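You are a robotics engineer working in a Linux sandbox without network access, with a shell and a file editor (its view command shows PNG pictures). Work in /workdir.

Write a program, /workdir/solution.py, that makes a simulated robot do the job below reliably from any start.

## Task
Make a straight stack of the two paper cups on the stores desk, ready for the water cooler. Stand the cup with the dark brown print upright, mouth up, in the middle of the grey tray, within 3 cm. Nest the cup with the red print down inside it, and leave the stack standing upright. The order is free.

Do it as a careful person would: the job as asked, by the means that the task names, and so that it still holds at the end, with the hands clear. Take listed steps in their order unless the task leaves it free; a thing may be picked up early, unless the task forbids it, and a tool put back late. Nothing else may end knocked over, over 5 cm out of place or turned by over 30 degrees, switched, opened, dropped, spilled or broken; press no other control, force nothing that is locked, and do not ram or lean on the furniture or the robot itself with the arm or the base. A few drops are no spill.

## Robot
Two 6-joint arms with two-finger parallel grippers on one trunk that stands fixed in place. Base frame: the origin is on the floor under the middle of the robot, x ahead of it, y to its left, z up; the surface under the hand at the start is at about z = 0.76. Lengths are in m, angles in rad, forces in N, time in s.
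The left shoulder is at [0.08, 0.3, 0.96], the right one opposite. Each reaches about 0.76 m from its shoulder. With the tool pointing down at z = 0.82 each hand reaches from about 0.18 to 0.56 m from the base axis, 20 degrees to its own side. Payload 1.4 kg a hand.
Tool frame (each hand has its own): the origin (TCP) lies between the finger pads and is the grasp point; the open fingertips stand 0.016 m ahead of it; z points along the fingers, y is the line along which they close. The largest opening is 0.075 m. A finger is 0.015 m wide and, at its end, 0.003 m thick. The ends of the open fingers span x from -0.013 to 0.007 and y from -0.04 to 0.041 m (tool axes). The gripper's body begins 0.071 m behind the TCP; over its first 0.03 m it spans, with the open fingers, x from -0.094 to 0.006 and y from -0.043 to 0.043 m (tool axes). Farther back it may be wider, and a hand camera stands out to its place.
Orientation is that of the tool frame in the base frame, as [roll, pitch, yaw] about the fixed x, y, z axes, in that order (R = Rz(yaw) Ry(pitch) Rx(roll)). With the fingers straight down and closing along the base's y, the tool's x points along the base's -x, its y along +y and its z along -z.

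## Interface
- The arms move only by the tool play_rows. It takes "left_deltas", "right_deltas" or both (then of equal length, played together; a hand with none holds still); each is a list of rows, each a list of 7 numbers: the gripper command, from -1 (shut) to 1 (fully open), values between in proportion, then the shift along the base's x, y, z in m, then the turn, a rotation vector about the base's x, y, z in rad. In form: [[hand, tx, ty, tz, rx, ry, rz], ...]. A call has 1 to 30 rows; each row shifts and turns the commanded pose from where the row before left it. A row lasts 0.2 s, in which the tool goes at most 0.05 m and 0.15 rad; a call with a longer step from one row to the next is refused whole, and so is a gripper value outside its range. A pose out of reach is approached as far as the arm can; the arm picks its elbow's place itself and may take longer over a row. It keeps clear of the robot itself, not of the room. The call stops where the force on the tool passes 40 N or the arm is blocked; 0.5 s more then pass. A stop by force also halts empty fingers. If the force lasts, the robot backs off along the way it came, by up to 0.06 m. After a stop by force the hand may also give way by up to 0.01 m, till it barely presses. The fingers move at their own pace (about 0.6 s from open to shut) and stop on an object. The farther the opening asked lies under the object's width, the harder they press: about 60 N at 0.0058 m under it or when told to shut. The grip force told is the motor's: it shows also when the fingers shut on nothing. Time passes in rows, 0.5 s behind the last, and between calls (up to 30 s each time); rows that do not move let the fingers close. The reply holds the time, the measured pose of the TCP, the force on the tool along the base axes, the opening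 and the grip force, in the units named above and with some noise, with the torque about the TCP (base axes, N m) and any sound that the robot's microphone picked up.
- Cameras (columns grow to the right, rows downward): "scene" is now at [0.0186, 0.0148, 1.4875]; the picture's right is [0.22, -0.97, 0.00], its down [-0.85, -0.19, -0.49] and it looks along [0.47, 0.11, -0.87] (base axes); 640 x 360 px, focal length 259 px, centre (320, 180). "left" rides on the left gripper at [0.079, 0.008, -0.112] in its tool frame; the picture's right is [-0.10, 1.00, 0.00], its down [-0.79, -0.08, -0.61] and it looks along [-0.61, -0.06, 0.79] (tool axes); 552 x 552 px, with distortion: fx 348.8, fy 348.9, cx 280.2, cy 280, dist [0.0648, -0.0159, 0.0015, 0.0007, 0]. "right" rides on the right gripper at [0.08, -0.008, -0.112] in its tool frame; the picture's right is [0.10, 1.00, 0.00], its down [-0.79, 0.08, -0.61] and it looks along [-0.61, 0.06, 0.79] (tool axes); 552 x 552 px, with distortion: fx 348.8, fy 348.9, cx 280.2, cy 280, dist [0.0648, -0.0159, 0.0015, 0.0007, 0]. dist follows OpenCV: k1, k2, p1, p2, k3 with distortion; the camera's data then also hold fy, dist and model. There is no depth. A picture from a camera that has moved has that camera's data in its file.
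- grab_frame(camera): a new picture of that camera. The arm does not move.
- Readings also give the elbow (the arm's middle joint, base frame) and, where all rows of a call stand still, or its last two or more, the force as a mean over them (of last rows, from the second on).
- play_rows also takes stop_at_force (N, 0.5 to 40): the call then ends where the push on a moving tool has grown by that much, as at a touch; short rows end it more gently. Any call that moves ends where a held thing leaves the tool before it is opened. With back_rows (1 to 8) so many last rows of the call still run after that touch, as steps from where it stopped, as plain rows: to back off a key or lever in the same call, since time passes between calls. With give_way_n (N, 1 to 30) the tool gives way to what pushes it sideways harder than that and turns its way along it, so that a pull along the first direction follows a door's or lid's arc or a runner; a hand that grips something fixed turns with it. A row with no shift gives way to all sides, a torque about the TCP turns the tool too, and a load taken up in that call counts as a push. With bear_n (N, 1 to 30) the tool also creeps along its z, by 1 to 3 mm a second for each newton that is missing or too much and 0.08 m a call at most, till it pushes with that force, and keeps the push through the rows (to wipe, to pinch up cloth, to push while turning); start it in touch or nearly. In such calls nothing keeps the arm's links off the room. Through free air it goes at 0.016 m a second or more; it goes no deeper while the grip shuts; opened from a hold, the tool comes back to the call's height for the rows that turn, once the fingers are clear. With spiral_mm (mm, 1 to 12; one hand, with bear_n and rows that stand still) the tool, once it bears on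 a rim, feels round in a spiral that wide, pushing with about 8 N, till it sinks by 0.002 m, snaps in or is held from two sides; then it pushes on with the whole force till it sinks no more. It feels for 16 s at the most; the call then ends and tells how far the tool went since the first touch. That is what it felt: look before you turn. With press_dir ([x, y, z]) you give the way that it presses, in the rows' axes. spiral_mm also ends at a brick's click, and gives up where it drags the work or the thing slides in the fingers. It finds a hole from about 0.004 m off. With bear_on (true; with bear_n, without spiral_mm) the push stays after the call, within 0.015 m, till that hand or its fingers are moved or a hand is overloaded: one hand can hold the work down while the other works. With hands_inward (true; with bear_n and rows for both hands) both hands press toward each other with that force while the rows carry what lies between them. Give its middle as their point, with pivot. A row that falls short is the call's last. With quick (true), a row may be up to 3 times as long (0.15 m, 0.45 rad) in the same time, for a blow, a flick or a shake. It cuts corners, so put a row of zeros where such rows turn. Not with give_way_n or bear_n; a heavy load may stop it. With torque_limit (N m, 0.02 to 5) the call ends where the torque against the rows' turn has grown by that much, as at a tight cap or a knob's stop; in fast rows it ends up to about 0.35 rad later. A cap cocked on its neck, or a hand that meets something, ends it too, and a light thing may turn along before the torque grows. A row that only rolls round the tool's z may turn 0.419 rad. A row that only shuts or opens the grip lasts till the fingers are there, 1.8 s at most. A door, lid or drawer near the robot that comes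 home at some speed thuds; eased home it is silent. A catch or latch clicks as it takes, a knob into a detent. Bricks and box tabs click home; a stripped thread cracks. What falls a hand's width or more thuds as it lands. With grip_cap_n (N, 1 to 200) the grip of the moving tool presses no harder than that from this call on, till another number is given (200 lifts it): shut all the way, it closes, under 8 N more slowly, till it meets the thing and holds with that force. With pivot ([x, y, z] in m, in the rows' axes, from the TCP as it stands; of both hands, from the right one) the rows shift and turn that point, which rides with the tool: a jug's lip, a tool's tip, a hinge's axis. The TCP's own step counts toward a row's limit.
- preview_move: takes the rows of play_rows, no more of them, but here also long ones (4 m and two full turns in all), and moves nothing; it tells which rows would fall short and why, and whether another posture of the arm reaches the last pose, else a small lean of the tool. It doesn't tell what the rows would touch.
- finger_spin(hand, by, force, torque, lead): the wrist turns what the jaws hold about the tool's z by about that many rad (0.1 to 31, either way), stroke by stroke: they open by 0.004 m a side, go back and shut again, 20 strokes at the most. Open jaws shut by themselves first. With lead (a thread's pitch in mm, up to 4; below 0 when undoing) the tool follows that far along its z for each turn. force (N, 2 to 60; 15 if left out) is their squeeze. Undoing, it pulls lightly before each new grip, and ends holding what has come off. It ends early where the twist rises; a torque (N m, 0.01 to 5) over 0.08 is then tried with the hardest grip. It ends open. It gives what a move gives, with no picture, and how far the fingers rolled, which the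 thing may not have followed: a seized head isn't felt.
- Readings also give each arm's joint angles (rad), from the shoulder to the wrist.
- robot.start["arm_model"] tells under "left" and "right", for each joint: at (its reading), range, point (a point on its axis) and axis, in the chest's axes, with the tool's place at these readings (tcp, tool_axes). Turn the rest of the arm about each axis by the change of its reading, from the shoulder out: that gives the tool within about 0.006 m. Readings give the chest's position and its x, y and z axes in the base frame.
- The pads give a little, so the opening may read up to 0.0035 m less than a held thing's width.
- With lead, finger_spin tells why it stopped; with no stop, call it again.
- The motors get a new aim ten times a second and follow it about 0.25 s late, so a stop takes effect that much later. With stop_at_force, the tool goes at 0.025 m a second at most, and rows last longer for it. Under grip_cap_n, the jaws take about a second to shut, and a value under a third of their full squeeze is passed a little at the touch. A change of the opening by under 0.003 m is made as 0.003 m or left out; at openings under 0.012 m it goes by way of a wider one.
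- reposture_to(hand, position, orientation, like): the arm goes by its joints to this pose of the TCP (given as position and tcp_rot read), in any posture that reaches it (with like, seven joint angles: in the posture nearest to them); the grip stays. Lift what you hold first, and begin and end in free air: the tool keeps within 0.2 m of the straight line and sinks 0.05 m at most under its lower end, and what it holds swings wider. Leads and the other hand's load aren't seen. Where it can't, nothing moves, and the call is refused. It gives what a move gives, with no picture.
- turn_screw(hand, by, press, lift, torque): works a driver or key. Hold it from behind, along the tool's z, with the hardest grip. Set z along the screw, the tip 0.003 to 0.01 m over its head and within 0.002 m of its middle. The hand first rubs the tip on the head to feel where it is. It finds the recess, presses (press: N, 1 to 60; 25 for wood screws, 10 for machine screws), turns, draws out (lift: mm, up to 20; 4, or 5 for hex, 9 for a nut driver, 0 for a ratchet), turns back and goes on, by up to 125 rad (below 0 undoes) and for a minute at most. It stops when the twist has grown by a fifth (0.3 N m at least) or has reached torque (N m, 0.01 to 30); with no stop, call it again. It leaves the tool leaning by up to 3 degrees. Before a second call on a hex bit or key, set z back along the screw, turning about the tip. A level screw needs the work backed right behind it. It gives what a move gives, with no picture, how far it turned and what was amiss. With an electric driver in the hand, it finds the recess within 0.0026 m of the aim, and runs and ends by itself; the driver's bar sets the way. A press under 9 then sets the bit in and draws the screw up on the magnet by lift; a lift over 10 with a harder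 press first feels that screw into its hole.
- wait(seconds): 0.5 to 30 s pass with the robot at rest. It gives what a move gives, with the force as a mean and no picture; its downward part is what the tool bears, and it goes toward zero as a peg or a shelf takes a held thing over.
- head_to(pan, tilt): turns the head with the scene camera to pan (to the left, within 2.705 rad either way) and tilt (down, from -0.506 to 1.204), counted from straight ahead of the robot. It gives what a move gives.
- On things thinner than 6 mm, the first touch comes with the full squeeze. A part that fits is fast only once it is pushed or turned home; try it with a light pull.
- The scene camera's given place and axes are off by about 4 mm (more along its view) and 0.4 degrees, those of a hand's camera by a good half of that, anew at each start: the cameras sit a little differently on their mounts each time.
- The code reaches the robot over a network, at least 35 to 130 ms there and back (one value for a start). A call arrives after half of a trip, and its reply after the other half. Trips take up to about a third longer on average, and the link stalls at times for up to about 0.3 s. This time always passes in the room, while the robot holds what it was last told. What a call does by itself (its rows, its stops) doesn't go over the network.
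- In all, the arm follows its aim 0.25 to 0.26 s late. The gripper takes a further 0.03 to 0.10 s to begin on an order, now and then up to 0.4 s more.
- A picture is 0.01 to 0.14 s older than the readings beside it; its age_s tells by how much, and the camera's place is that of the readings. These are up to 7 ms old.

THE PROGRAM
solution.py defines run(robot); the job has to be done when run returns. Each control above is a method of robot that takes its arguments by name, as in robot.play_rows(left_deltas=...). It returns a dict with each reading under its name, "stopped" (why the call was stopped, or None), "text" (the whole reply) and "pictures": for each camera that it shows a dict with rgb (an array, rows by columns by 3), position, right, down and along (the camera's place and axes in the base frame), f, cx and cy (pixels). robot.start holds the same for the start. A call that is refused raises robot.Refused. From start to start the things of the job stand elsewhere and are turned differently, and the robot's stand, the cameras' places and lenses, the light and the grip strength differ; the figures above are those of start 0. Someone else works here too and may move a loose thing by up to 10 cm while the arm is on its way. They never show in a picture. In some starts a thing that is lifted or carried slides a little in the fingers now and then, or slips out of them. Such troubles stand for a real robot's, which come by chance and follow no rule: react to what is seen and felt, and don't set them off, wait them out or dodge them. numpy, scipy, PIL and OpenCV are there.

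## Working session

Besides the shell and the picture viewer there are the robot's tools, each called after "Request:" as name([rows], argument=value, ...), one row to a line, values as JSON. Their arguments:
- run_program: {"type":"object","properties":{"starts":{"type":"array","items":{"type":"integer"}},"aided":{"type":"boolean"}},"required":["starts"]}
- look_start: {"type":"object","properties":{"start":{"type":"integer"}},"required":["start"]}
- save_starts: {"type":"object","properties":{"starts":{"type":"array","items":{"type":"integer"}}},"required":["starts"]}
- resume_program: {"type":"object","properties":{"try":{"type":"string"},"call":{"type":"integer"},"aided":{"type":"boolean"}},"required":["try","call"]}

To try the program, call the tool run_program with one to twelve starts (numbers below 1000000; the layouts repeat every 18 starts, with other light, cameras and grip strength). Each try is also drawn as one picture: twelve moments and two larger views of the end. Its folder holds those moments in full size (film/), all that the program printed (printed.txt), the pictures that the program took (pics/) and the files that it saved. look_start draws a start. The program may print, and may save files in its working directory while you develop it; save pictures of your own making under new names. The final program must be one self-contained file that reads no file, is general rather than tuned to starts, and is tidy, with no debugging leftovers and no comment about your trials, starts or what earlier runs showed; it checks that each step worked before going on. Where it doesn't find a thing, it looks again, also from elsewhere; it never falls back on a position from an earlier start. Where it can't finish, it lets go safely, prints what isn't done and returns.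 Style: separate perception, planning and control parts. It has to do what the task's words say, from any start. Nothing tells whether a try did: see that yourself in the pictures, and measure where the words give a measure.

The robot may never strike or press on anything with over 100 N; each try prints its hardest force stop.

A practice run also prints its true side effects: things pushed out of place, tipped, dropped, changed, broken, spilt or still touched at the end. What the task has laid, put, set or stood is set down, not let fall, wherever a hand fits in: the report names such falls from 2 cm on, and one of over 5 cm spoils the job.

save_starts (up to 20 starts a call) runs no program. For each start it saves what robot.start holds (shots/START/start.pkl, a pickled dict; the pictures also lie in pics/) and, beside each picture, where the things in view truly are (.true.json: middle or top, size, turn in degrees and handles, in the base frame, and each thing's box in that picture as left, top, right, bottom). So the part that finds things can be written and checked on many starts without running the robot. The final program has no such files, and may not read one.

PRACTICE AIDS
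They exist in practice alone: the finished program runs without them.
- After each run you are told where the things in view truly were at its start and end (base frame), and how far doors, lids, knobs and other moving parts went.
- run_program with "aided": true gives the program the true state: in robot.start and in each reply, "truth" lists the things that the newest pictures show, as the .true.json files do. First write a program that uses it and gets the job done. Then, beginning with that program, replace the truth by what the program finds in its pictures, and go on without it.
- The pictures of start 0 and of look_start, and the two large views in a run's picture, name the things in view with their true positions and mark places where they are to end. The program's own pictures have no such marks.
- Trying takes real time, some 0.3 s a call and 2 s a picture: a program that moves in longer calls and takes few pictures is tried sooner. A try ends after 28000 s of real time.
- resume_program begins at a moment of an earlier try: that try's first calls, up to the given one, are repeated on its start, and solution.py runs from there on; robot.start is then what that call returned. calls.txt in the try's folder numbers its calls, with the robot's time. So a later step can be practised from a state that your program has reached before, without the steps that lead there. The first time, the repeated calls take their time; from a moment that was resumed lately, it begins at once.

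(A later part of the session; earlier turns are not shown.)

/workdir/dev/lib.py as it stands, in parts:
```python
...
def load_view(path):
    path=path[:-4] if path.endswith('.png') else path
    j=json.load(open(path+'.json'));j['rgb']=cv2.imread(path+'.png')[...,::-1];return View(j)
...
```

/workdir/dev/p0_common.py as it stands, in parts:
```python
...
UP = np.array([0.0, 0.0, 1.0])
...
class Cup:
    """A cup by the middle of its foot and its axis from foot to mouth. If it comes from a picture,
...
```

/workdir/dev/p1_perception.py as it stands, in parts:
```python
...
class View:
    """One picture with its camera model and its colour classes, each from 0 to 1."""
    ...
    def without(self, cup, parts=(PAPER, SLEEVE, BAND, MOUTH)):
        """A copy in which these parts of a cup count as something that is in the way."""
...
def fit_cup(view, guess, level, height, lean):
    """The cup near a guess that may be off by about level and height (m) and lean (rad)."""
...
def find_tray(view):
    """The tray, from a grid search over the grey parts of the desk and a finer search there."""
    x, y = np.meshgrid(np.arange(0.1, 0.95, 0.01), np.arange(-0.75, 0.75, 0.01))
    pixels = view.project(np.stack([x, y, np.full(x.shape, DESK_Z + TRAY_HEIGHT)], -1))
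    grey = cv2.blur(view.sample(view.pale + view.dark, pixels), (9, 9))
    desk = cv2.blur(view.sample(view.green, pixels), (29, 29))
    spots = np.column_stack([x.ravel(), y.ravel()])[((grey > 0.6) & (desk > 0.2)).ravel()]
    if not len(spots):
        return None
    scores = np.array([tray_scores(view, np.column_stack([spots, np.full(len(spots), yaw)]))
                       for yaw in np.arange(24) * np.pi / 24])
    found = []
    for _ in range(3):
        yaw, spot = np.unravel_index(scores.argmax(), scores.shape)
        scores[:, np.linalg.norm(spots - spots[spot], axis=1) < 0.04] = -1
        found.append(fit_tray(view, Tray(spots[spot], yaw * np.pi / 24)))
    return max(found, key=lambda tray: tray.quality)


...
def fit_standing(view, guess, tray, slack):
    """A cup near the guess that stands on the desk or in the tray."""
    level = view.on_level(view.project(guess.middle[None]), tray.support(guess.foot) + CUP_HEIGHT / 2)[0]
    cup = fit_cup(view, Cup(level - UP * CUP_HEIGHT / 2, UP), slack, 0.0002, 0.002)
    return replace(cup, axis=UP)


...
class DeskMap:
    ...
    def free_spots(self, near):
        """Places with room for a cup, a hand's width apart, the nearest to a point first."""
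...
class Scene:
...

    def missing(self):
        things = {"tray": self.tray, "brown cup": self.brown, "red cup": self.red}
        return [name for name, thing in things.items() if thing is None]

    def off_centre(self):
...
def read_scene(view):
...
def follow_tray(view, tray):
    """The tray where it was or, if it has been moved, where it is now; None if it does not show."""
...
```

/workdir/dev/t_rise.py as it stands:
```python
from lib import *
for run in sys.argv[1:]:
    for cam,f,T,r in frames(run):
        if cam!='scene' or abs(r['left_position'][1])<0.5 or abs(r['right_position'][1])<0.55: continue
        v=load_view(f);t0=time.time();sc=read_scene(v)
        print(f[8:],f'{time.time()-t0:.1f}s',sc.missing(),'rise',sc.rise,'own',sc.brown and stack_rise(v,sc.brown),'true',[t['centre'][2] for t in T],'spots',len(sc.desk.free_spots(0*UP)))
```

```bash
cd /workdir/dev; cat p2_planning.py p3_control.py
```

```text
# ---------------------------------------------------------------------------------------------
# Planning
# ---------------------------------------------------------------------------------------------

PINCH_OPENING = 0.040
PINCH_DEPTH = 0.009
APPROACH = 0.045
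TRAVEL_Z = 0.98
CLUTTER_HEIGHT = 0.075
SLANTS = np.radians([-45, -30, -15, 0, 10, 20, 30, 35, 40, 45, 50, 55, 60, 65, 70])
ROUND = np.radians(np.arange(0, 360, 10))

# Balls (x, y, z, radius; tool frame) that cover the hand: the two fingertips come first.
HAND_BALLS = np.array([
    [-0.003, 0.021, 0.008, 0.009], [-0.003, -0.021, 0.008, 0.009],
    [-0.015, 0.028, -0.030, 0.016], [-0.015, -0.028, -0.030, 0.016],
    [-0.020, 0.030, -0.080, 0.028], [-0.020, -0.030, -0.080, 0.028],
    [-0.068, 0.025, -0.088, 0.028], [-0.068, -0.025, -0.088, 0.028],
    [-0.044, 0.000, -0.130, 0.042], [-0.044, 0.000, -0.185, 0.048],
    [0.035, 0.000, -0.118, 0.014], [0.083, 0.000, -0.116, 0.024]])
CAMERA_PLACE = np.array([0.079, 0.0, -0.112])
CAMERA_AXIS = np.array([-0.61, 0.0, 0.79])
PLATE_FRONT, PLATE_HALF_WIDTH, PLATE_Z = 0.15, 0.43, 0.88


def points_of(poses, local):
    return np.einsum("nij,kj->nki", poses[:, :3, :3], local) + poses[:, None, :3, 3]


def poses_from(rotations, positions):
    poses = np.tile(np.eye(4), (len(rotations), 1, 1))
    poses[:, :3, :3], poses[:, :3, 3] = rotations, positions
    return poses


def twists(first, second):
    """The angle between each of the first poses (rows) and each of the second (columns)."""
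    traces = np.einsum("aij,bij->ab", first[:, :3, :3], second[:, :3, :3])
    return np.arccos(np.clip((traces - 1) / 2, -1, 1))


def segment_distance(points, start, end):
    span = end - start
    share = np.clip(np.sum((points - start) * span, -1) / np.maximum(np.sum(span * span, -1), 1e-12), 0, 1)
    return np.linalg.norm(points - start - share[..., None] * span, axis=-1)


class ArmModel:
    """Closed-form reach of one arm: a swivel, three parallel hinges, a side hinge and a roll."""

    def __init__(self, start, hand):
        model, chest = start["arm_model"][hand], np.array(start["chest position"])
        points, axes = np.array(model["point"]) + chest, np.array(model["axis"])
        upper, fore = points[3] - points[1], points[4] - points[3]
        wrist = points[5] + axes[5] * np.dot(points[6] - points[5], axes[5])
        self.hand, self.ranges = hand, np.array(model["range"])
        self.base = np.array([*points[0][:2], points[1][2]])
        self.shoulder_offset = np.linalg.norm(points[1] - self.base)
        self.lengths = np.linalg.norm([upper, fore, wrist - points[4]], axis=1)
        self.elbow_zero = model["at"][3] - angle_between(upper, fore)
        self.wrist_in_tool = np.array(model["tool_axes"]) @ (wrist - chest - model["tcp"])

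    def comfort(self, poses):
        """How far each pose is from the arm's limits: 1 is ample, 0 at a limit, below 0 beyond."""
        upper, fore, link = self.lengths
        wrist = points_of(poses, self.wrist_in_tool[None])[:, 0] - self.base
        swivel = np.arctan2(wrist[:, 1], wrist[:, 0])
        local = turn(-swivel[:, None] * UP) @ poses[:, :3, :3]
        tool_x, tool_z = local[:, :, 0], local[:, :, 2]
        pitch = np.arctan2(tool_z[:, 0], tool_z[:, 2]) % (2 * np.pi)
        unrolled = np.column_stack([np.cos(pitch), 0 * pitch, -np.sin(pitch)])
        roll = np.arctan2(np.sum(np.cross(unrolled, tool_x) * tool_z, 1), np.sum(unrolled * tool_x, 1))
        out = np.hypot(wrist[:, 0], wrist[:, 1]) - self.shoulder_offset - link * np.sin(pitch)
        rise = wrist[:, 2] - link * np.cos(pitch)
        span = np.hypot(out, rise)
        bend = np.arccos(np.clip((span ** 2 - upper ** 2 - fore ** 2) / (2 * upper * fore), -1, 1))
        shoulder = np.arctan2(out, rise) - np.arctan2(fore * np.sin(bend), upper + fore * np.cos(bend))
        elbow = bend + self.elbow_zero
        side = np.pi / 2 + np.arcsin(np.clip(tool_z[:, 1], -1, 1))
        joints = np.column_stack([swivel, shoulder, 0 * pitch, elbow, pitch - shoulder - elbow, side, roll])
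        room = np.minimum(joints - self.ranges[:, 0], self.ranges[:, 1] - joints)[:, [0, 1, 3, 4, 5, 6]].min(1)
        return np.minimum(np.minimum(room / 0.5, (upper + fore - span) / 0.06), np.minimum((span - 0.12) / 0.08, 1))

    def swing(self, angles):
        rotations = turn(np.asarray(angles)[:, None] * UP)
        return poses_from(rotations, self.base - rotations @ self.base)

    def route(self, start, end, shares):
        """Poses at these shares of the way from one pose to another, on an arc round the swivel."""
        angles = np.array([np.arctan2(*(at[:3, 3] - self.base)[1::-1]) for at in (start, end)])
        start, end = self.swing(-angles) @ [start, end]
        rotations = turn(np.outer(shares, turn_vector(end[:3, :3] @ start[:3, :3].T))) @ start[:3, :3]
        positions = start[:3, 3] + np.outer(shares, end[:3, 3] - start[:3, 3])
        return self.swing(np.interp(shares, [0, 1], angles)) @ poses_from(rotations, positions)

    def parking(self, swivel):
        """A raised pose out at the arm's own side, where it hides little of the desk."""
        heading = turn(np.sign(self.base[1]) * swivel * UP)
        rotation = heading @ turn([0, np.pi - 0.45, 0])
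        return pose(rotation, self.base + heading @ [0.30, 0.0, 0.04])


@dataclass
class Obstacles:
    """What a hand and its load must keep clear of: the desk, the robot's mount, tray and cups."""
    desk: DeskMap
    tray: Tray
    cups: list

    def distance(self, points):
        z = points[..., 2]
        wall = np.abs(self.tray.edge_distance(points) + TRAY_FLANGE / 2) - TRAY_FLANGE / 2
        plate = np.maximum(points[..., 0] - PLATE_FRONT, np.abs(points[..., 1]) - PLATE_HALF_WIDTH)
        gaps = [z - self.tray.support(points),
                np.hypot(np.maximum(wall, 0), np.maximum(z - DESK_Z - TRAY_HEIGHT, 0)),
                np.hypot(np.maximum(plate, 0), np.maximum(np.abs(z - PLATE_Z) - 0.02, 0))]
        return np.min(gaps + [cup_distance(cup, points) for cup in self.cups], axis=0)

    def clearance(self, poses):
        return np.min(self.distance(points_of(poses, HAND_BALLS[:, :3])) - HAND_BALLS[:, 3], axis=1)

    def over_clutter(self, poses):
        """Whether the hand comes low over a place where something else may be standing."""
        balls, radii = points_of(poses, HAND_BALLS[4:, :3]), HAND_BALLS[4:, 3]
        low = balls[..., 2] - radii < DESK_Z + CLUTTER_HEIGHT
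        return np.any(low & (self.desk.room(balls) < radii) & (self.tray.edge_distance(balls) > 0.04), axis=1)


def cup_distance(cup, points):
    height = (points - cup.foot) @ cup.axis
    outside = np.linalg.norm(points - cup.foot - height[..., None] * cup.axis, axis=-1) - wall_radius(height)
    return np.hypot(np.maximum(outside, 0), np.maximum(np.abs(height - CUP_HEIGHT / 2) - CUP_HEIGHT / 2, 0))


def strain(model, poses, obstacles):
    """A cost for each pose, infinite where the arm cannot take it or the hand would touch something."""
    comfort, clearance = model.comfort(poses), obstacles.clearance(poses)
    balls = points_of(poses, HAND_BALLS[:, :3])
    own_base = np.min(np.linalg.norm((balls - model.base)[..., :2], axis=-1) - HAND_BALLS[:, 3], axis=1) - 0.08
    tight = ramp(np.minimum(clearance, own_base), 0.035, 0.0)
    cost = 3 * (1 - comfort) ** 2 + 2 * tight ** 2 + obstacles.over_clutter(poses)
    return np.where((comfort > 0.1) & (clearance > 0.004) & (own_base > 0), cost, np.inf)


def hidden_share(eye, poses, foot):
    """How much of an upright cup with this foot the hand hides from the eye, for each pose."""
    ring = circle(UP, np.arange(6) * np.pi / 3)
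    marks = np.vstack([foot + ring * wall_radius(height) + height * UP for height in (0.03, CUP_HEIGHT)])
    gaps = segment_distance(points_of(poses, HAND_BALLS[2:, :3])[:, :, None], eye, marks)
    return np.mean(np.any(gaps < HAND_BALLS[2:, 3, None], axis=1), axis=1)


@dataclass
class Pinch:
    """A pinch on the wall at the rim. The fingers lean along the wall, away from the cup's axis
    direction, by slant; side tells which finger is outside."""
    slant: float
    side: int

    def in_cup(self):
        """The tool's pose in a cup frame whose x points at the pinched spot."""
        down, outward = unit([-CUP_TAPER, 0, -1]), unit([1, 0, -CUP_TAPER])
        y = self.side * outward
        z = np.cos(self.slant) * down - np.sin(self.slant) * np.cross(y, down)
        return pose(np.column_stack([np.cross(y, z), y, z]), [CUP_TOP_RADIUS, 0, CUP_HEIGHT] + PINCH_DEPTH * z)

    def on(self, cup, outwards):
        """Tool poses that pinch the cup where these directions point from its axis."""
        x = unit(outwards - np.outer(outwards @ cup.axis, cup.axis))
        frames = np.stack([x, np.cross(cup.axis, x), np.broadcast_to(cup.axis, x.shape)], -1)
        return poses_from(frames, cup.foot) @ self.in_cup()


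def backed_off(grasps, cup, distance):
    """Pinching poses drawn back from the rim, between the cup's axis and the line of the fingers."""
    return shifted(grasps, distance * unit(cup.axis - grasps[..., :3, 2]))


def viewpoint(model, near, cup, obstacles):
    """A pose close to a given one from which the hand's camera has the cup well in its picture."""
    options = [(tip, back, lift) for tip in np.arange(-0.3, 0.91, 0.15) for back in (0.0, 0.03, 0.06, 0.09)
               for lift in (0.0, 0.03, 0.06)]
    tip, back, lift = np.array(options).T
    rotations = near[:3, :3] @ turn(tip[:, None] * [0, 1, 0])
    poses = poses_from(rotations, near[:3, 3] + lift[:, None] * UP - back[:, None] * near[:3, 2])
    sight = unit(cup.middle - points_of(poses, CAMERA_PLACE[None])[:, 0])
    off_centre = np.arccos(np.sum(sight * (rotations @ unit(CAMERA_AXIS)), 1))
    end_on = np.abs(sight @ cup.axis)
    costs = (strain(model, poses, replace(obstacles, cups=obstacles.cups + [cup])) * 0.3 + np.abs(tip)
             + 5 * (back + lift) + 6 * np.maximum(off_centre - 0.52, 0) + 6 * np.maximum(end_on - 0.85, 0))
    return poses[costs.argmin()] if np.isfinite(costs.min()) else near


@dataclass
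class Goal:
    """Where a cup's foot is to stand: on the "desk", in the "tray" or in the other "cup"."""
    kind: str
    foot: np.ndarray

    @property
    def entry(self):
        """Height over the goal at which the cup is lined up."""
        return CUP_HEIGHT - NESTED_RISE + 0.018 if self.kind == "cup" else TRAY_HEIGHT + 0.02

    @property
    def pause(self):
        """Height over the goal of the last look on the way down."""
        return 0.047 if self.kind == "cup" else 0.025

    @property
    def slack(self):
        return {"cup": 0.004, "tray": 0.007, "desk": 0.012}[self.kind]


def placing_costs(model, poses, goal, obstacles, eye):
    """Costs of tool poses that have the cup at its goal, with the way down to them."""
    if goal.kind == "cup":
        obstacles = replace(obstacles, cups=[])
    above = shifted(poses, (goal.entry + 0.01) * UP)
    hidden = hidden_share(eye, above, goal.foot + goal.entry * UP) + hidden_share(eye, poses, goal.foot)
    return 0.5 * strain(model, poses, obstacles) + strain(model, above, obstacles) + hidden


def carry_way(model, start, placing, goal, obstacles):
    """The cost of carrying a cup from a start to a placing, and the poses over these two between
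    which it passes above all else."""
    shares = np.linspace(0, 1, 12)
    track = model.route(start, placing, shares)[:, :2, 3]
    crossing = any(np.linalg.norm(track - cup.middle[:2], axis=1).min() < 0.16 for cup in obstacles.cups)
    foot_z = DESK_Z + (CUP_HEIGHT + 0.028 if crossing else CLUTTER_HEIGHT + 0.015)
    over = shifted(placing, (foot_z - goal.foot[2]) * UP)
    up = shifted(start, max(over[2, 3] - start[2, 3], 0) * UP)
    way = model.route(up, over, shares)
    comfort = model.comfort(way).min()
    possible = comfort > -0.15 and obstacles.clearance(way).min() > 0.004
    return 3 * (1 - comfort) ** 2 if possible else np.inf, (up, over)


def plan_carry(model, start, placings, goal, obstacles, eye):
    """The way to the easiest of several placings, or None."""
    costs = placing_costs(model, placings, goal, obstacles, eye) + 0.3 * twists(start[None], placings)[0]
    least, best = np.inf, None
    for cost, placing in zip(costs, placings):
        if cost < least:
            extra, way = carry_way(model, start, placing, goal, obstacles)
            if cost + extra < least:
                least, best = cost + extra, way
    return best


@dataclass
class Plan:
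    """Which hand takes a cup to a goal, how it pinches it and on which side of the rim."""
    model: ArmModel
    cup: Cup
    goal: Goal
    obstacles: Obstacles
    pinch: Pinch
    outward: np.ndarray
    cost: float

    def grasp(self, cup):
        return self.pinch.on(cup, self.outward[None])[0]


def plan_transfer(models, cup, goal, obstacles, eye, failed=()):
    """The easiest way for one hand to take a cup and stand it at a goal, or None. Grasps like
    those that have failed count as harder."""
    outwards, options = circle(cup.axis, ROUND), []
    for model, slant, side in itertools.product(models, SLANTS, (1, -1)):
        pinch = Pinch(slant, side)
        takes = pinch.on(cup, outwards)
        taking = (strain(model, takes, obstacles) + strain(model, backed_off(takes, cup, APPROACH), obstacles)) / 2
        if not np.isfinite(taking).any():
            continue
        for grasp in failed:
            alike = np.linalg.norm(takes[:, :3, 3] - grasp[:3, 3], axis=1) < 0.05
            taking += 1.5 * (alike & (twists(takes, grasp[None])[:, 0] < 0.5))
        places = pinch.on(Cup(goal.foot, UP), circle(UP, ROUND))
        costs = (taking[:, None] + placing_costs(model, places, goal, obstacles, eye) + 0.3 * twists(takes, places)
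                 + min(3 * (slant - 0.6) ** 2, 1.2) + 1.5 * (slant < 0))
        for take in np.argsort(costs.min(1))[:3]:
            plan = Plan(model, cup, goal, obstacles, pinch, outwards[take], float(costs[take].min()))
            options.append((plan, takes[take], places[costs[take].argmin()]))
    least, best = np.inf, None
    for plan, take, place in sorted(options, key=lambda option: option[0].cost):
        if plan.cost < least:
            plan.cost += carry_way(plan.model, take, place, goal, obstacles)[0]
            if plan.cost < least:
                least, best = plan.cost, plan
    return best


def plan_move(models, scene, cup, goal, failed):
    """The next transfer that brings a cup to a goal: straight there, or else to a free spot from
    which it can go on. With no goal, the cup is only stood on a free spot; so is a fallen one before
    it is nested, since its place in the hand is not known well enough for that."""
    obstacles = Obstacles(scene.desk, scene.tray, [other for other in (scene.brown, scene.red)
                                                   if other is not None and other is not cup])
    if goal and (cup.standing or goal.kind == "tray"):
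        direct = plan_transfer(models, cup, goal, obstacles, scene.eye, failed)
        if direct:
            return direct
    plans = []
    for spot in scene.desk.free_spots((cup.foot + scene.tray.floor) / 2)[:12]:
        first = plan_transfer(models, cup, Goal("desk", spot), obstacles, scene.eye, failed)
        second = first and plan_transfer(models, Cup(spot, UP), goal or Goal("tray", scene.tray.floor),
                                         obstacles if goal else replace(obstacles, cups=[]), scene.eye)
        if second:
            plans.append(replace(first, cost=first.cost + 0.5 * second.cost))
    return min(plans, key=lambda plan: plan.cost, default=None)


def next_move(scene):
    """Which cup has to move next and to which goal (None: out of the way), or None if none has to."""
    brown, red, tray = scene.brown, scene.red, scene.tray
    if tray is None or brown is None:
        return None
    if not brown.standing or scene.off_centre() > (0.026 if scene.rise else 0.015):
        in_the_way = red is not None and (scene.rise or cup_distance(red, tray.floor + 0.04 * UP) < 0.05)
        return (red, None) if in_the_way else (brown, Goal("tray", tray.floor))
    if red is None or 0 < scene.rise < NESTED_RISE + 0.012:
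        return None
    return red, Goal("cup", brown.foot + NESTED_RISE * UP)


# ---------------------------------------------------------------------------------------------
# Control
# ---------------------------------------------------------------------------------------------

FULL_OPENING = 0.075
PINCH_FORCE = 16.0
BRISK, STEADY, GENTLE = 0.032, 0.020, 0.009
FEEL_STEP = 0.003


class Setback(Exception):
    """A step did not work out; the job goes on from a new look at the desk."""


class Rig:
    """The robot's controls, with its newest readings."""

    def __init__(self, robot):
        self.robot, self.reading = robot, dict(robot.start)
        self.models = {hand: ArmModel(robot.start, hand) for hand in HANDS}
        self.openings = {hand: FULL_OPENING for hand in HANDS}

    def call(self, control, **arguments):
        try:
            self.reading.update(getattr(self.robot, control)(**arguments))
        except self.robot.Refused as refusal:
            raise Setback(f"{control} was refused: {refusal}") from refusal

    def tool(self, hand):
        rotation = Rotation.from_euler("xyz", self.reading[hand + "_tcp_rot"]).as_matrix()
        return pose(rotation, self.reading[hand + "_position"])

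    def pinching(self, hand):
        return self.openings[hand] == 0 and self.reading[hand + "_gripper_width"] > 0.001

    def look(self, camera):
        self.call("grab_frame", camera=camera)
        return View(self.reading["pictures"][camera])

    def play(self, hand, steps, **options):
        command = 2 * self.openings[hand] / FULL_OPENING - 1
        rows = [[float(value) for value in (command, *step)] for step in steps]
        for first in range(0, len(rows), 30):
            self.call("play_rows", **{hand + "_deltas": rows[first:first + 30]}, **options)
            if self.reading["stopped"]:
                raise Setback(f"a move was stopped: {self.reading['stopped']}")

    def grip(self, hand, opening):
        self.openings[hand] = opening
        self.play(hand, [np.zeros(6)], grip_cap_n=PINCH_FORCE)

    def go(self, hand, *targets, pace=STEADY):
        """Legs through the targets, each eased in and out; pace is the longest step (m)."""
        def steps_at(start, end, shares):
            way = self.models[hand].route(start, end, shares)
            turns = turn_vector(way[1:, :3, :3] @ way[:-1, :3, :3].transpose(0, 2, 1))
            return np.column_stack([np.diff(way[:, :3, 3], axis=0), turns])

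        steps = []
        for start, end in zip((self.tool(hand), *targets), targets):
            tenths = np.linalg.norm(steps_at(start, end, np.linspace(0, 1, 11)).reshape(10, 2, 3), axis=2)
            length = 10 * np.max(tenths / [pace, 4 * pace])
            weights = np.ones(int(length) + 1 + (length > 1))
            weights[[0, -1]] = 0.5
            steps += list(steps_at(start, end, np.append(0, np.cumsum(weights)) / weights.sum()))
        self.play(hand, steps)

    def reach(self, hand, target, tolerance, pace=GENTLE):
        """Goes to a target, and makes up for what the soft joints fell short of."""
        self.go(hand, target, pace=pace)
        now = self.tool(hand)
        if max(np.linalg.norm(target[:3, 3] - now[:3, 3]), 0.1 * twists(now[None], target[None])[0, 0]) > tolerance:
            self.go(hand, target, pace=GENTLE)

    def feel_down(self, hand, lowest):
        """Lowers the hand in small steps till it no longer follows or the tool is at that height."""
        height = self.tool(hand)[2, 3]
        while height > lowest:
            self.play(hand, [[0, 0, -FEEL_STEP, 0, 0, 0]])
            before, height = height, self.tool(hand)[2, 3]
            dbg("feel", (before - height) * 1e3, (height - lowest) * 1e3, self.reading[hand + "_force"])  #DBG
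            if before - height < 0.45 * FEEL_STEP:
                return

    def travel(self, hand, target):
        """Takes an empty hand up, across above everything on the desk, and down to the target."""
        up, over = (shifted(end, max(TRAVEL_Z - end[2, 3], 0) * UP) for end in (self.tool(hand), target))
        self.go(hand, up, over, target, pace=BRISK)

    def park(self, swivel):
        for hand, model in self.models.items():
            if np.linalg.norm(self.tool(hand)[:3, 3] - model.parking(swivel)[:3, 3]) > 0.04:
                self.travel(hand, model.parking(swivel))
```

```bash
cd /workdir/dev; cat p4_job.py; cat build.py lib.py t_tray2.py; cat /tmp/v4.py
```

```text
# ---------------------------------------------------------------------------------------------
# The job
# ---------------------------------------------------------------------------------------------

ROUNDS = 14
# Head pan, head tilt and swivel of the parked arms for each look at the desk. The usual one comes
# first, and once more at the end in case no look shows everything.
LOOKOUTS = ((0.0, 1.0, 1.15), (-0.5, 0.95, 1.55), (0.5, 0.95, 1.55), (0.0, 1.15, 0.75), (0.0, 1.0, 1.15))


class Load:
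    """A pinched cup. The hand's camera tells how it sits in the fingers (seen, in the tool's frame).
    Twist and offset make that agree with the scene camera, since the arm's readings are a bit off;
    doubt is by how much the cup's height may still be wrong."""

    def __init__(self, plan, seen, tool):
        self.hand, self.obstacles, self.seen = plan.model.hand, plan.obstacles, seen.moved(np.linalg.inv(tool))
        self.twist, self.offset, self.doubt = np.eye(3), np.zeros(3), 0.003 if plan.cup.standing else 0.012
        self.agree(plan.cup, tool)

    def cup(self, tool):
        return self.seen.moved(pose(tool[:3, :3] @ self.twist, tool[:3, 3] + self.offset))

    def agree(self, cup, tool):
        self.twist = turn_onto(self.seen.axis, tool[:3, :3].T @ cup.axis)
        self.offset = self.offset + cup.middle - self.cup(tool).middle

    def upright(self, foot, tool, yaws=(0.0,)):
        """Tool poses, turned by yaws from the one next to a given pose, with the cup upright at a place."""
        rotations = turn(np.outer(yaws, UP)) @ turn_onto(self.cup(tool).axis, UP) @ tool[:3, :3]
        return poses_from(rotations, foot - self.offset - rotations @ self.twist @ self.seen.foot)

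    def finger_depth(self):
        return float((self.seen.mouth - [0.0, 0.0, 0.016]) @ self.seen.axis)


class Job:
    def __init__(self, robot):
        self.rig, self.scene, self.failed = Rig(robot), None, []

    def survey(self):
        """Looks at the desk with the arms out of the way, and from elsewhere while something is missing."""
        for pan, tilt, swivel in LOOKOUTS:
            self.rig.park(swivel)
            self.rig.call("head_to", pan=pan, tilt=tilt)
            self.scene = read_scene(self.rig.look("scene"))
            dbg("survey", self.scene.tray, self.scene.brown, self.scene.red, self.scene.rise)  #DBG
            if not self.scene.missing():
                return

    def spot(self, hand, guess, slack, lean):
        """The cup near a guess as the hand's camera shows it, in the frame of the arm's readings."""
        view = self.rig.look(hand)
        for scale in (1.0, 2.5):
            cup = fit_cup(view, guess, scale * slack, scale * slack, scale * lean)
            dbg("hand", cup, "moved", (cup.middle - guess.middle) * 1e3, np.round(SUP, 2) * 100)  #DBG
            if cup.quality > 0.7:
                break
        blurred = cup.tilt > 0.5 and cup.sharpness < CUP_SHARP
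        if cup.quality < CUP_SEEN or blurred or np.linalg.norm(cup.middle - guess.middle) > 0.04:
            raise Setback("the cup is not where it was")
        return cup

    def take(self, plan):
        """Brings the fingers astride the rim, guided by the hand's camera, and shuts them. A cup
        that sits in the other one is found by way of that one, which hides it."""
        rig, hand, cup = self.rig, plan.model.hand, plan.cup
        rise = self.scene.rise

        def find(guess, slack, lean):
            return self.spot(hand, guess.raised(-rise), slack, lean).raised(rise)

        def aim():
            tcp, grasp = rig.tool(hand)[:3, 3], plan.grasp(seen)
            return pose(grasp[:3, :3], tcp + turn_onto(seen.axis, cup.axis) @ (grasp[:3, 3] - tcp))

        rig.openings[hand] = PINCH_OPENING
        rig.travel(hand, viewpoint(plan.model, backed_off(plan.grasp(cup), cup, APPROACH), cup, plan.obstacles))
        seen = find(cup, 0.012, 0.07 if cup.standing else 0.15)
        rig.reach(hand, backed_off(aim(), cup, 0.035), 0.006, STEADY)
        seen = untouched = find(seen, 0.006, 0.04)
        try:
            for _ in range(4):
                rig.reach(hand, aim(), 0.003)
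                seen = find(seen, 0.005, 0.04)
                miss = aim()[:3, 3] - rig.tool(hand)[:3, 3]
                dbg("miss", miss * 1e3)  #DBG
                if angle_between(seen.axis, untouched.axis) > 0.12:
                    raise Setback("the fingers push the cup")
                if abs(miss @ cup.axis) < 0.0025 and np.linalg.norm(miss) < 0.0045:
                    break
            if np.linalg.norm(miss) > 0.008:
                raise Setback("the fingers do not get to the rim")
            load = Load(plan, seen, rig.tool(hand))
            rig.grip(hand, 0.0)
            if not rig.pinching(hand):
                raise Setback("the fingers shut on nothing")
            return load
        except Setback:
            rig.grip(hand, PINCH_OPENING)
            rig.go(hand, backed_off(rig.tool(hand), cup, 0.06))
            raise

    def check(self, load):
        """Makes sure that the cup is still held, and sees how it sits in the fingers now."""
        if not self.rig.pinching(load.hand):
            raise Setback("the cup has slipped out of the fingers")
        tool = self.rig.tool(load.hand)
        load.seen = self.spot(load.hand, load.seen.moved(tool), 0.005, 0.08).moved(np.linalg.inv(tool))
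        dbg("in hand", load.seen.mouth * 1e3, np.degrees(load.seen.axis), "width", self.rig.reading[load.hand + "_gripper_width"], load.finger_depth())  #DBG

    def sight(self, load, goal):
        """Finds the held cup and its goal in one scene picture, and gives the goal as it is now."""
        self.check(load)
        view, tool = self.rig.look("scene"), self.rig.tool(load.hand)
        guess, brown = load.cup(tool), self.scene.brown
        low = guess.foot[2] - goal.foot[2] < goal.pause + 0.015
        cup = fit_cup(view.without(brown, (PAPER, SLEEVE, BAND)) if goal.kind == "cup" else view,
                      guess, 0.004 if low else 0.01, 0.0005, 0.005 if low else 0.05)
        dbg("scene held", cup, "moved", (cup.middle - guess.middle) * 1e3)  #DBG
        if cup.quality > CUP_SEEN:
            load.agree(cup, tool)
        if goal.kind == "tray":
            tray = follow_tray(view, load.obstacles.tray)
            dbg("scene tray", tray)  #DBG
            if tray is None:
                raise Setback("the tray is not where it was")
            load.obstacles = replace(load.obstacles, tray=tray)
            return Goal("tray", tray.floor)
        if goal.kind == "cup":
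            now = fit_standing(view.without(load.cup(tool)), brown, self.scene.tray, 0.004)
            dbg("scene brown", now)  #DBG
            if now.quality < CUP_SEEN or np.linalg.norm(now.foot - brown.foot) > 0.012:
                raise Setback("the brown cup is not where it was")
            return Goal("cup", now.foot + NESTED_RISE * UP)
        return goal

    def way_to(self, load, goal):
        tool = self.rig.tool(load.hand)
        placings = load.upright(goal.foot, tool, ROUND)
        return plan_carry(self.rig.models[load.hand], tool, placings, goal, load.obstacles, self.scene.eye)

    def carry(self, load, goal):
        """Lifts the cup and brings it upright over the goal."""
        for leg in (0, 1):
            way = self.way_to(load, goal)
            if way is None:
                raise Setback("the hand cannot bring the cup there")
            self.rig.reach(load.hand, way[leg], 0.015, STEADY)
            if leg == 0:
                self.check(load)

    def lower(self, load, goal, height):
        target = load.upright(goal.foot + height * UP, self.rig.tool(load.hand))[0]
        self.rig.reach(load.hand, target, 0.002)

    def line_up(self, load, goal):
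        """Brings the cup straight over the goal and part of the way down."""
        for _ in range(8):
            goal = self.sight(load, goal)
            cup = load.cup(self.rig.tool(load.hand))
            off, height = np.linalg.norm((cup.foot - goal.foot)[:2]), (cup.foot - goal.foot)[2]
            dbg("off", (cup.foot - goal.foot) * 1e3, "tilt", np.degrees(cup.tilt))  #DBG
            if off > 0.04:
                self.carry(load, goal)
            elif height > goal.pause + 0.015:
                self.lower(load, goal, goal.pause if off < goal.slack and cup.tilt < 0.06 else goal.entry)
            elif off > goal.slack or cup.tilt > 0.06:
                self.lower(load, goal, goal.pause)
            else:
                return goal
        if off > 2 * goal.slack:
            raise Setback("the cup does not line up")
        return goal

    def set_down(self, load, goal):
        """Lowers the cup till it is felt to stand, lets go and lifts the hand clear."""
        rig, hand = self.rig, load.hand
        spare = max(load.finger_depth() + 0.004 - NESTED_RISE, 0.0) if goal.kind == "cup" else 0.0
        standing = load.upright(goal.foot + spare * UP, rig.tool(hand))[0]
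        rig.go(hand, shifted(standing, load.doubt * UP), pace=GENTLE)
        rig.feel_down(hand, standing[2, 3] - load.doubt + FEEL_STEP / 2)
        rig.look(hand); dbg("released", "(not yet)", load.cup(rig.tool(hand)), spare)  #DBG
        rig.grip(hand, 0.03)
        rig.look(hand); dbg("released")  #DBG
        rig.reach(hand, shifted(rig.tool(hand), 0.06 * UP), 0.015, STEADY)

    def deliver(self, load, goal):
        self.carry(load, goal)
        self.set_down(load, self.line_up(load, goal))

    def set_aside(self, load, near):
        """Stands a cup that cannot go to its goal on bare desk, or else lowers it where it is."""
        rig, hand = self.rig, load.hand
        try:
            if rig.pinching(hand):
                goals = (Goal("desk", spot) for spot in DeskMap(rig.look("scene")).free_spots(near))
                goal = next((goal for goal in goals if self.way_to(load, goal)), None)
                if goal:
                    self.deliver(load, goal)
        finally:
            if rig.pinching(hand):
                tool = rig.tool(hand)
                height = load.cup(tool).foot[2] - DESK_Z
                if height > 0.02:
                    rig.go(hand, shifted(tool, -0.015 * UP), pace=GENTLE)
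                    rig.feel_down(hand, tool[2, 3] - height)
            rig.grip(hand, PINCH_OPENING)

    def transfer(self, plan):
        dbg("plan", plan.cup.colour, "to", plan.goal.kind, plan.goal.foot * 1e3, plan.model.hand, np.degrees(plan.pinch.slant), plan.pinch.side, plan.cost)  #DBG
        self.failed.append(plan.grasp(plan.cup))
        load = self.take(plan)
        try:
            self.deliver(load, plan.goal)
        except Setback:
            self.set_aside(load, plan.cup.foot)
            raise
        self.failed.clear()

    def work(self):
        """Looks, makes the move that is due, and looks again, till no move is left or none is possible."""
        stuck = 0
        for rounds_left in reversed(range(ROUNDS)):
            try:
                self.survey()
                move = next_move(self.scene)
                if move is None or not rounds_left:
                    return
                plan = plan_move(self.rig.models.values(), self.scene, *move, self.failed)
                stuck = 0 if plan else stuck + 1
                if stuck == 3:
                    return
                if plan is None:
                    raise Setback(f"no hand can get at the {move[0].colour} cup")
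                self.transfer(plan)
            except Setback as setback:
                print(f"Looking again, since {setback}.")
                dbg("SETBACK", setback)  #DBG

    def report(self):
        scene = self.scene
        if scene is None or scene.tray is None or scene.brown is None:
            return "Not done: the tray or the brown cup was not found, so no stack was made."
        if not scene.brown.standing or scene.off_centre() > 0.03:
            return "Not done: the brown cup does not stand in the middle of the tray with the red one in it."
        if not 0 < scene.rise < NESTED_RISE + 0.012:
            return "Not done: the brown cup stands in the tray, but the red cup is not seen nested in it."
        return (f"Done: the stack stands {scene.off_centre() * 1000:.0f} mm from the middle of the tray, "
                f"the red rim {scene.rise * 1000:.0f} mm above the brown one.")


def run(robot):
    robot = Spy(robot)  #DBG
    job = Job(robot)
    job.work()
    print(job.report())
    robot.save()  #DBG
import glob,sys,os
os.chdir(os.path.dirname(os.path.abspath(__file__)))
s=''.join(open(f).read() for f in sorted(glob.glob('p[0-9]_*.py')))
if 'final' in sys.argv: s=''.join(l for l in s.splitlines(True) if '#DBG' not in l)
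else: s+=open('dbg_tail.py').read()+''.join(open(f'dbg_{a}.py').read() for a in sys.argv[1:])
compile(s,'solution','exec');open('../solution.py','w').write(s);print(len(s.splitlines()),'lines')
import os,pickle,json,glob,time,sys
D=os.path.dirname(os.path.abspath(__file__))
exec(compile(''.join(open(f).read() for f in sorted(glob.glob(D+'/p[0-9]_*.py'))),'parts','exec'))
def dbg(*a): pass
np.set_printoptions(precision=4,suppress=True,linewidth=190)
def draw(view,cups=(),tray=None,scale=1,crop=None):
    im=cv2.resize((view.rgb-4).astype(np.uint8)[...,::-1],None,fx=scale,fy=scale,interpolation=cv2.INTER_CUBIC)
    def dots(px,col):
        for p in (px+0.5)*scale-0.5: cv2.circle(im,(int(p[0]*16),int(p[1]*16)),16,col,-1,cv2.LINE_AA,4)
    for c in cups:
        a,b=across(c.axis);pts=cup_contours(np.array([a,b,c.axis])@(view.origin-c.foot))[0]
        dots(view.project(c.foot+pts@np.array([a,b,c.axis])),(255,0,255) if c.colour!='red' else (255,128,0))
    if tray is not None:
        o=tray_outline(0)@turn(tray.yaw*UP)[:2,:2].T+tray.centre
        dots(view.project(np.column_stack([o,np.full(len(o),0.81)])),(0,255,255))
    if crop is not None:
        c,r=crop;c=((view.project(c)+.5)*scale).astype(int);im=cv2.copyMakeBorder(im,r,r,r,r,0);c=np.clip(c,0,np.array(im.shape[1::-1])-2*r);im=im[c[1]:c[1]+2*r,c[0]:c[0]+2*r]
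    return im
def tile(ims,cols,path):
    ims=list(ims);h=max(i.shape[0] for i in ims);w=max(i.shape[1] for i in ims)
    ims=[cv2.copyMakeBorder(i,0,h-i.shape[0],0,w-i.shape[1],0) for i in ims]
    while len(ims)%cols: ims.append(ims[0]*0)
    cv2.imwrite(path,np.vstack([np.hstack(ims[j:j+cols]) for j in range(0,len(ims),cols)]))
def load_view(path):
    path=path[:-4] if path.endswith('.png') else path
    j=json.load(open(path+'.json'));j['rgb']=cv2.imread(path+'.png')[...,::-1];return View(j)
def frames(run):
    """(camera, png path, truth cups, tool poses) of each grab in a run."""
    log=pickle.load(open(run+'/log.pkl','rb'));fs=[f for f in sorted(glob.glob(run+'/pics/*.png')) if not os.path.basename(f).startswith('000')]
    out=[];last=None;i=0
    for n,name,k,r in log:
        if 'left_position' in r: last=r
        if name=='grab_frame':
            assert k['camera'] in fs[i]
            out.append((k['camera'],fs[i],[t for t in r.get('truth') or [] if t['name']=='paper cup' and 'centre' in t],last));i+=1
    return out
from lib import *
from multiprocessing import Pool
def one(a):
    d,f,tt,n=a;v=load_view(f);t=find_tray(v)
    return d,f,t,tt,n
if __name__=='__main__':
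    jobs=[]
    for d in sorted(sum((glob.glob(p) for p in sys.argv[1:]),[])):
        log=pickle.load(open(d+'/log.pkl','rb'));fs=[f for f in sorted(glob.glob(d+'/pics/*.png')) if not os.path.basename(f).startswith('000')]
        i=0;prev=None;tt=None
        for n,name,k,r in log:
            if name=='grab_frame':
                x=[t for t in r.get('truth') or [] if t['name'] in('parts tray',)]
                y=[t for t in r.get('truth') or [] if t['name'] in('count parts tray',)]
                if x: tt=(*x[0]['centre'][:2],x[0]['yaw'])
                if prev=='head_to': jobs.append((d,fs[i],tt,n))
                i+=1
            prev=name
    R=Pool().map(one,jobs);pickle.dump([(d,f,np.array([*t.centre,t.yaw,t.quality]),tt,n) for d,f,t,tt,n in R],open('/tmp/tray.pkl','wb'))
    first={};E=[]
    for d,f,t,tt,n in R:
        e=(t.centre-tt[:2])*1e3;first.setdefault(d,e);e=e-first[d];E.append((np.linalg.norm(e),d[8:],os.path.basename(f),e.round(1),round((np.degrees(t.yaw)-tt[2]+90)%180-90,1),round(t.quality,2)))
    E.sort(key=lambda e:-e[0]);print(len(E),'median',np.median([e[0] for e in E if e[0]>0]))
    for e in E[:12]: print(*e)
import sys;sys.path.insert(0,'/workdir/dev')
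from lib import *
R=pickle.load(open('/tmp/tray.pkl','rb'))
first={};E=[]
for d,f,t,tt,n in R:
    first.setdefault(d,t);e=(t[:2]-first[d][:2])*1e3;E.append((np.linalg.norm(e),d[8:],os.path.basename(f),e.round(1),round((np.degrees(t[2]-first[d][2])+90)%180-90,1),round(t[3],2)))
print(len(E),'median',np.median([e[0] for e in E if e[0]>0]))
for e in sorted(E,key=lambda e:-e[0])[:14]: print(*e)
print()
for e in sorted(E,key=lambda e:e[5])[:12]: print(*e)
f=sorted(glob.glob('../runs/013_start128/pics/*scene.png'))[-1];v=load_view(f);t=find_tray(v);t2=fit_tray(v,Tray(np.array([0.6573,-0.007]),np.radians(7)));print(t,t2)
tile([draw(v,[],x,scale=5,crop=(t2.floor+0.05*UP,330)) for x in (t,t2)],2,'/tmp/s.png')
```

```bash
cd /workdir/dev; python3 - <<'E'
s=open('p1_perception.py').read()
s=s.replace("""    for _ in range(3):
        yaw, spot = np.unravel_index(scores.argmax(), scores.shape)
        scores[:, np.linalg.norm(spots - spots[spot], axis=1) < 0.04] = -1
""","""    for apart in (0.012,) * 5 + (0.06,) * 3:
        yaw, spot = np.unravel_index(scores.argmax(), scores.shape)
        scores[:, np.linalg.norm(spots - spots[spot], axis=1) < apart] = -1
""")
open('p1_perception.py','w').write(s)
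E
cat > /tmp/v5.py <<'E'
import sys;sys.path.insert(0,'/workdir/dev')
from lib import *
v=load_view('../runs/013_start128/pics/211_scene.png');t0=time.time();print(find_tray(v),time.time()-t0)
E
OMP_NUM_THREADS=1 python3 /tmp/v5.py; cp /tmp/tray.pkl /tmp/tray_old.pkl; ls ../runs | sed 's/_start.*//' | uniq -c; nproc
```

```text
Tray(centre=array([ 0.6578, -0.0066]), yaw=np.float64(0.12917306325414474), quality=0.6939825415611267) 0.6859886646270752
      1 003
      1 004
      6 005
     12 006
     12 007
      8 008
     10 009
      8 012
      4 013
2
```

```bash
cd /workdir/dev; sed -i '/^    first={};E=\[\]/,$d' t_tray2.py; OMP_NUM_THREADS=1 python3 t_tray2.py '../runs/00[6-9]_*' '../runs/01*' && OMP_NUM_THREADS=1 python3 /tmp/v4.py
```

```text
282 median 0.43867832387064887
23.01163056584246 008_start113 089_scene.png [21.6  7.9] 6.8 0.72
22.997772014636674 008_start113 140_scene.png [21.4  8.4] 7.0 0.72
22.850492893437725 008_start113 208_scene.png [21.3  8.3] 7.2 0.7
22.7180126767793 008_start113 171_scene.png [21.4  7.7] 6.9 0.73
5.0598782060191345 012_start132 175_scene.png [ 3.2 -3.9] -2.1 0.63
4.96167343603354 012_start132 184_scene.png [ 3.2 -3.8] -1.9 0.63
4.93658096908373 012_start132 255_scene.png [ 3.  -3.9] -1.8 0.78
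4.894565545574755 012_start132 218_scene.png [ 3.1 -3.8] -1.8 0.78
4.856432901934745 012_start132 226_scene.png [ 3.  -3.8] -1.8 0.77
3.1921733006662896 013_start128 211_scene.png [ 3.2 -0.3] 0.4 0.69
2.756563742574832 013_start128 171_scene.png [ 2.6 -0.8] -0.4 0.7
2.5096498957768842 008_start118 063_scene.png [ 1.8 -1.8] 0.0 0.68
2.4893132165477505 008_start118 045_scene.png [ 1.8 -1.7] 0.0 0.68
1.7220403375862203 013_start137 202_scene.png [ 1.7 -0.3] 0.3 0.66

0.48747313011473076 013_start137 174_scene.png [-0.2  0.4] 1.4 0.51
0.1684087435278736 013_start137 140_scene.png [-0.   0.2] 0.3 0.53
0.35068367733648664 008_start115 028_scene.png [0.3 0.2] 0.2 0.6
0.275391680302297 008_start115 030_scene.png [0.2 0.2] 0.2 0.6
0.2764958421394392 008_start115 032_scene.png [0.2 0.2] 0.4 0.6
0.2669222119848464 008_start115 034_scene.png [0.2 0.1] 0.4 0.6
0.4279619101541857 008_start115 036_scene.png [0.4 0.2] 0.1 0.6
0.2965702754143992 008_start115 038_scene.png [0.3 0.1] 0.2 0.6
0.3470521574377604 008_start115 040_scene.png [0.3 0.2] 0.3 0.6
0.2364920187305502 008_start115 042_scene.png [0.2 0.2] 0.3 0.6
0.403130783925457 008_start115 044_scene.png [0.4 0.2] 0.2 0.6
0.29809953111455934 008_start115 046_scene.png [0.3 0.1] 0.4 0.6
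Tray(centre=array([ 0.6578, -0.0066]), yaw=np.float64(0.12917306325414474), quality=0.6939825415611267) Tray(centre=array([ 0.6578, -0.0066]), yaw=np.float64(0.1290792581474109), quality=0.6935109496116638)
```

```bash
cd /workdir/dev; python3 - <<'E'
s=open('p1_perception.py').read()
s=s.replace('''    def missing(self):
        things = {"tray": self.tray, "brown cup": self.brown, "red cup": self.red}
        return [name for name, thing in things.items() if thing is None]
''','''    def complete(self):
        return all(thing is not None for thing in (self.tray, self.brown, self.red))
''')
open('p1_perception.py','w').write(s)
s=open('p4_job.py').read()
s=s.replace("if not self.scene.missing():","if self.scene.complete():")
s=s.replace('''        """Looks at the desk with the arms out of the way, and from elsewhere while something is missing."""
''','''        """Looks at the desk with the arms out of the way, and from elsewhere while something is missing."""
        self.scene = None
''')
open('p4_job.py','w').write(s)
E
grep -n "missing" *.py
cat > t_fuzz.py <<'E'
from lib import *
import warnings,traceback
warnings.simplefilter('error')
st=pickle.load(open(sorted(glob.glob('../shots/*/start.pkl'))[0],'rb'))
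rng=np.random.default_rng(1)
def variants(rgb):
    h,w,_=rgb.shape
    yield 'black',rgb*0
    yield 'white',rgb*0+255
    yield 'noise',rng.integers(0,256,rgb.shape).astype(np.uint8)
    yield 'blobs',cv2.resize(rng.integers(0,256,(h//20,w//20,3)).astype(np.uint8),(w,h))
    yield 'green',rgb*0+np.array([40,110,70],np.uint8)
    yield 'warm',rgb*0+np.array([170,120,70],np.uint8)
    yield 'dark',(rgb*0.3).astype(np.uint8)
    yield 'bright',np.clip(rgb*1.6,0,255).astype(np.uint8)
    yield 'flip',rgb[::-1].copy()
    yield 'mirror',rgb[:,::-1].copy()
    yield 'blur',cv2.GaussianBlur(rgb,(0,0),1.5)
ref=read_scene(View(st['pictures']['scene']));print(ref.tray,ref.brown,ref.red)
for cam in ('scene','left'):
    p=st['pictures'][cam]
    for name,rgb in variants(p['rgb']):
        try:
            v=View({**p,'rgb':rgb})
            if cam=='scene':
                s=read_scene(v);out=(s.tray and round(s.tray.quality,2),s.brown and s.brown.foot,s.red and s.red.foot,len(s.desk.free_spots(ref.tray.floor)))
                follow_tray(v,ref.tray);fit_standing(v.without(ref.red),ref.brown,ref.tray,0.004)
            else:
                out=[round(fit_cup(v,Cup(np.array(f),UP),0.012,0.012,0.07).quality,2) for f in ([0.42,0.3,0.76],[0.9,-0.6,0.76],[0.3,0.3,1.3],v.origin-UP*0.05)]
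                v.without(Cup(np.array([0.9,-0.6,0.76]),UP))
            print(cam,name,out)
        except Exception: print(cam,name,'EXC');traceback.print_exc(limit=-2)
E
OMP_NUM_THREADS=1 python3 t_fuzz.py
```

```text
p4_job.py:42:        """Looks at the desk with the arms out of the way, and from elsewhere while something is missing."""
t_plan.py:25:            if sc.missing(): print(k,sc.missing());continue
t_rise.py:6:        print(f[8:],f'{time.time()-t0:.1f}s',sc.missing(),'rise',sc.rise,'own',sc.brown and stack_rise(v,sc.brown),'true',[t['centre'][2] for t in T],'spots',len(sc.desk.free_spots(0*UP)))
Tray(centre=array([ 0.399 , -0.0205]), yaw=np.float64(2.834530118887805), quality=0.8972442150115967) Cup(foot=array([0.3704, 0.1914, 0.76  ]), axis=array([0., 0., 1.]), colour='brown', quality=0.7378632534991494, sharpness=0.6631339647428253) Cup(foot=array([ 0.5676, -0.1995,  0.76  ]), axis=array([0., 0., 1.]), colour='red', quality=0.881122389367863, sharpness=0.6868138405032178)
scene black (None, None, None, 0)
scene white (None, None, None, 0)
scene noise (None, None, None, 0)
scene blobs (None, None, None, 11)
scene green (None, None, None, 247)
scene warm (None, None, None, 0)
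scene dark (0.87, array([0.3706, 0.1914, 0.76  ]), array([ 0.5681, -0.1997,  0.76  ]), 46)
scene bright (0.9, array([0.3705, 0.1914, 0.76  ]), array([ 0.5676, -0.1995,  0.76  ]), 49)
scene flip (0.56, array([0.4003, 0.1976, 0.7881]), array([ 0.4106, -0.1858,  0.7739]), 37)
scene mirror (0.9, array([0.4122, 0.0085, 0.76  ]), array([0.4203, 0.4461, 0.76  ]), 45)
scene blur (0.74, array([0.3713, 0.1918, 0.76  ]), array([ 0.5687, -0.2002,  0.76  ]), 49)
left black [0.0, 0.0, 0.0, 0.0]
left white [0.0, 0.0, 0.0, 0.0]
left noise [0.21, 0.0, 0.0, 0.22]
left blobs [0.14, 0.0, 0.0, 0.13]
left green [0.0, 0.0, 0.0, 0.0]
left warm [0.0, 0.0, 0.0, 0.0]
left dark [0.0, 0.0, 0.0, 0.0]
left bright [0.0, 0.0, 0.0, 0.0]
left flip [0.01, 0.0, 0.0, 0.04]
left mirror [0.0, 0.0, 0.0, 0.0]
left blur [0.0, 0.0, 0.0, 0.0]Exception ignored in: <_io.FileIO name='../shots/0/start.pkl' mode='rb' closefd=True>
Traceback (most recent call last):
  File "/workdir/dev/t_fuzz.py", line 4, in <module>
    st=pickle.load(open(sorted(glob.glob('../shots/*/start.pkl'))[0],'rb'))
ResourceWarning: unclosed file <_io.BufferedReader name='../shots/0/start.pkl'>
```

```bash
cd /workdir/dev; sed -i 's/sc.missing()/(not sc.complete())/g' t_plan.py t_rise.py; python3 build.py final; cd ..; grep -n -i "dbg\|SUP\b\|spy\|truth\|start 0\|trial\|open(\|pickle" solution.py; awk 'length>120{print FILENAME": "FNR": "length}' solution.py
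python3 - <<'E'
import ast,re,collections
s=open('/workdir/solution.py').read();t=ast.parse(s)
names=set()
for n in ast.walk(t):
    if isinstance(n,(ast.FunctionDef,ast.ClassDef)): names.add(n.name)
    if isinstance(n,ast.Name) and isinstance(n.ctx,ast.Store): names.add(n.id)
    if isinstance(n,ast.Attribute) and isinstance(n.ctx,ast.Store): names.add(n.attr)
    if isinstance(n,ast.arg): names.add(n.arg)
    if isinstance(n,ast.alias): names.add(n.asname or n.name)
c=collections.Counter(re.findall(r'\w+',s))
print([n for n in names if c[n]<2])
for f in ast.walk(t):
    if isinstance(f,ast.FunctionDef):
        st={n.id for n in ast.walk(f) if isinstance(n,ast.Name) and isinstance(n.ctx,ast.Store)}|{a.arg for a in f.args.args}
        ld={n.id for n in ast.walk(f) if isinstance(n,ast.Name) and isinstance(n.ctx,ast.Load)}
        u=st-ld-{'_','self'}
        if u: print(f.name,u)
E
```

```text
1300 lines
['NOTHING', 'run']
```

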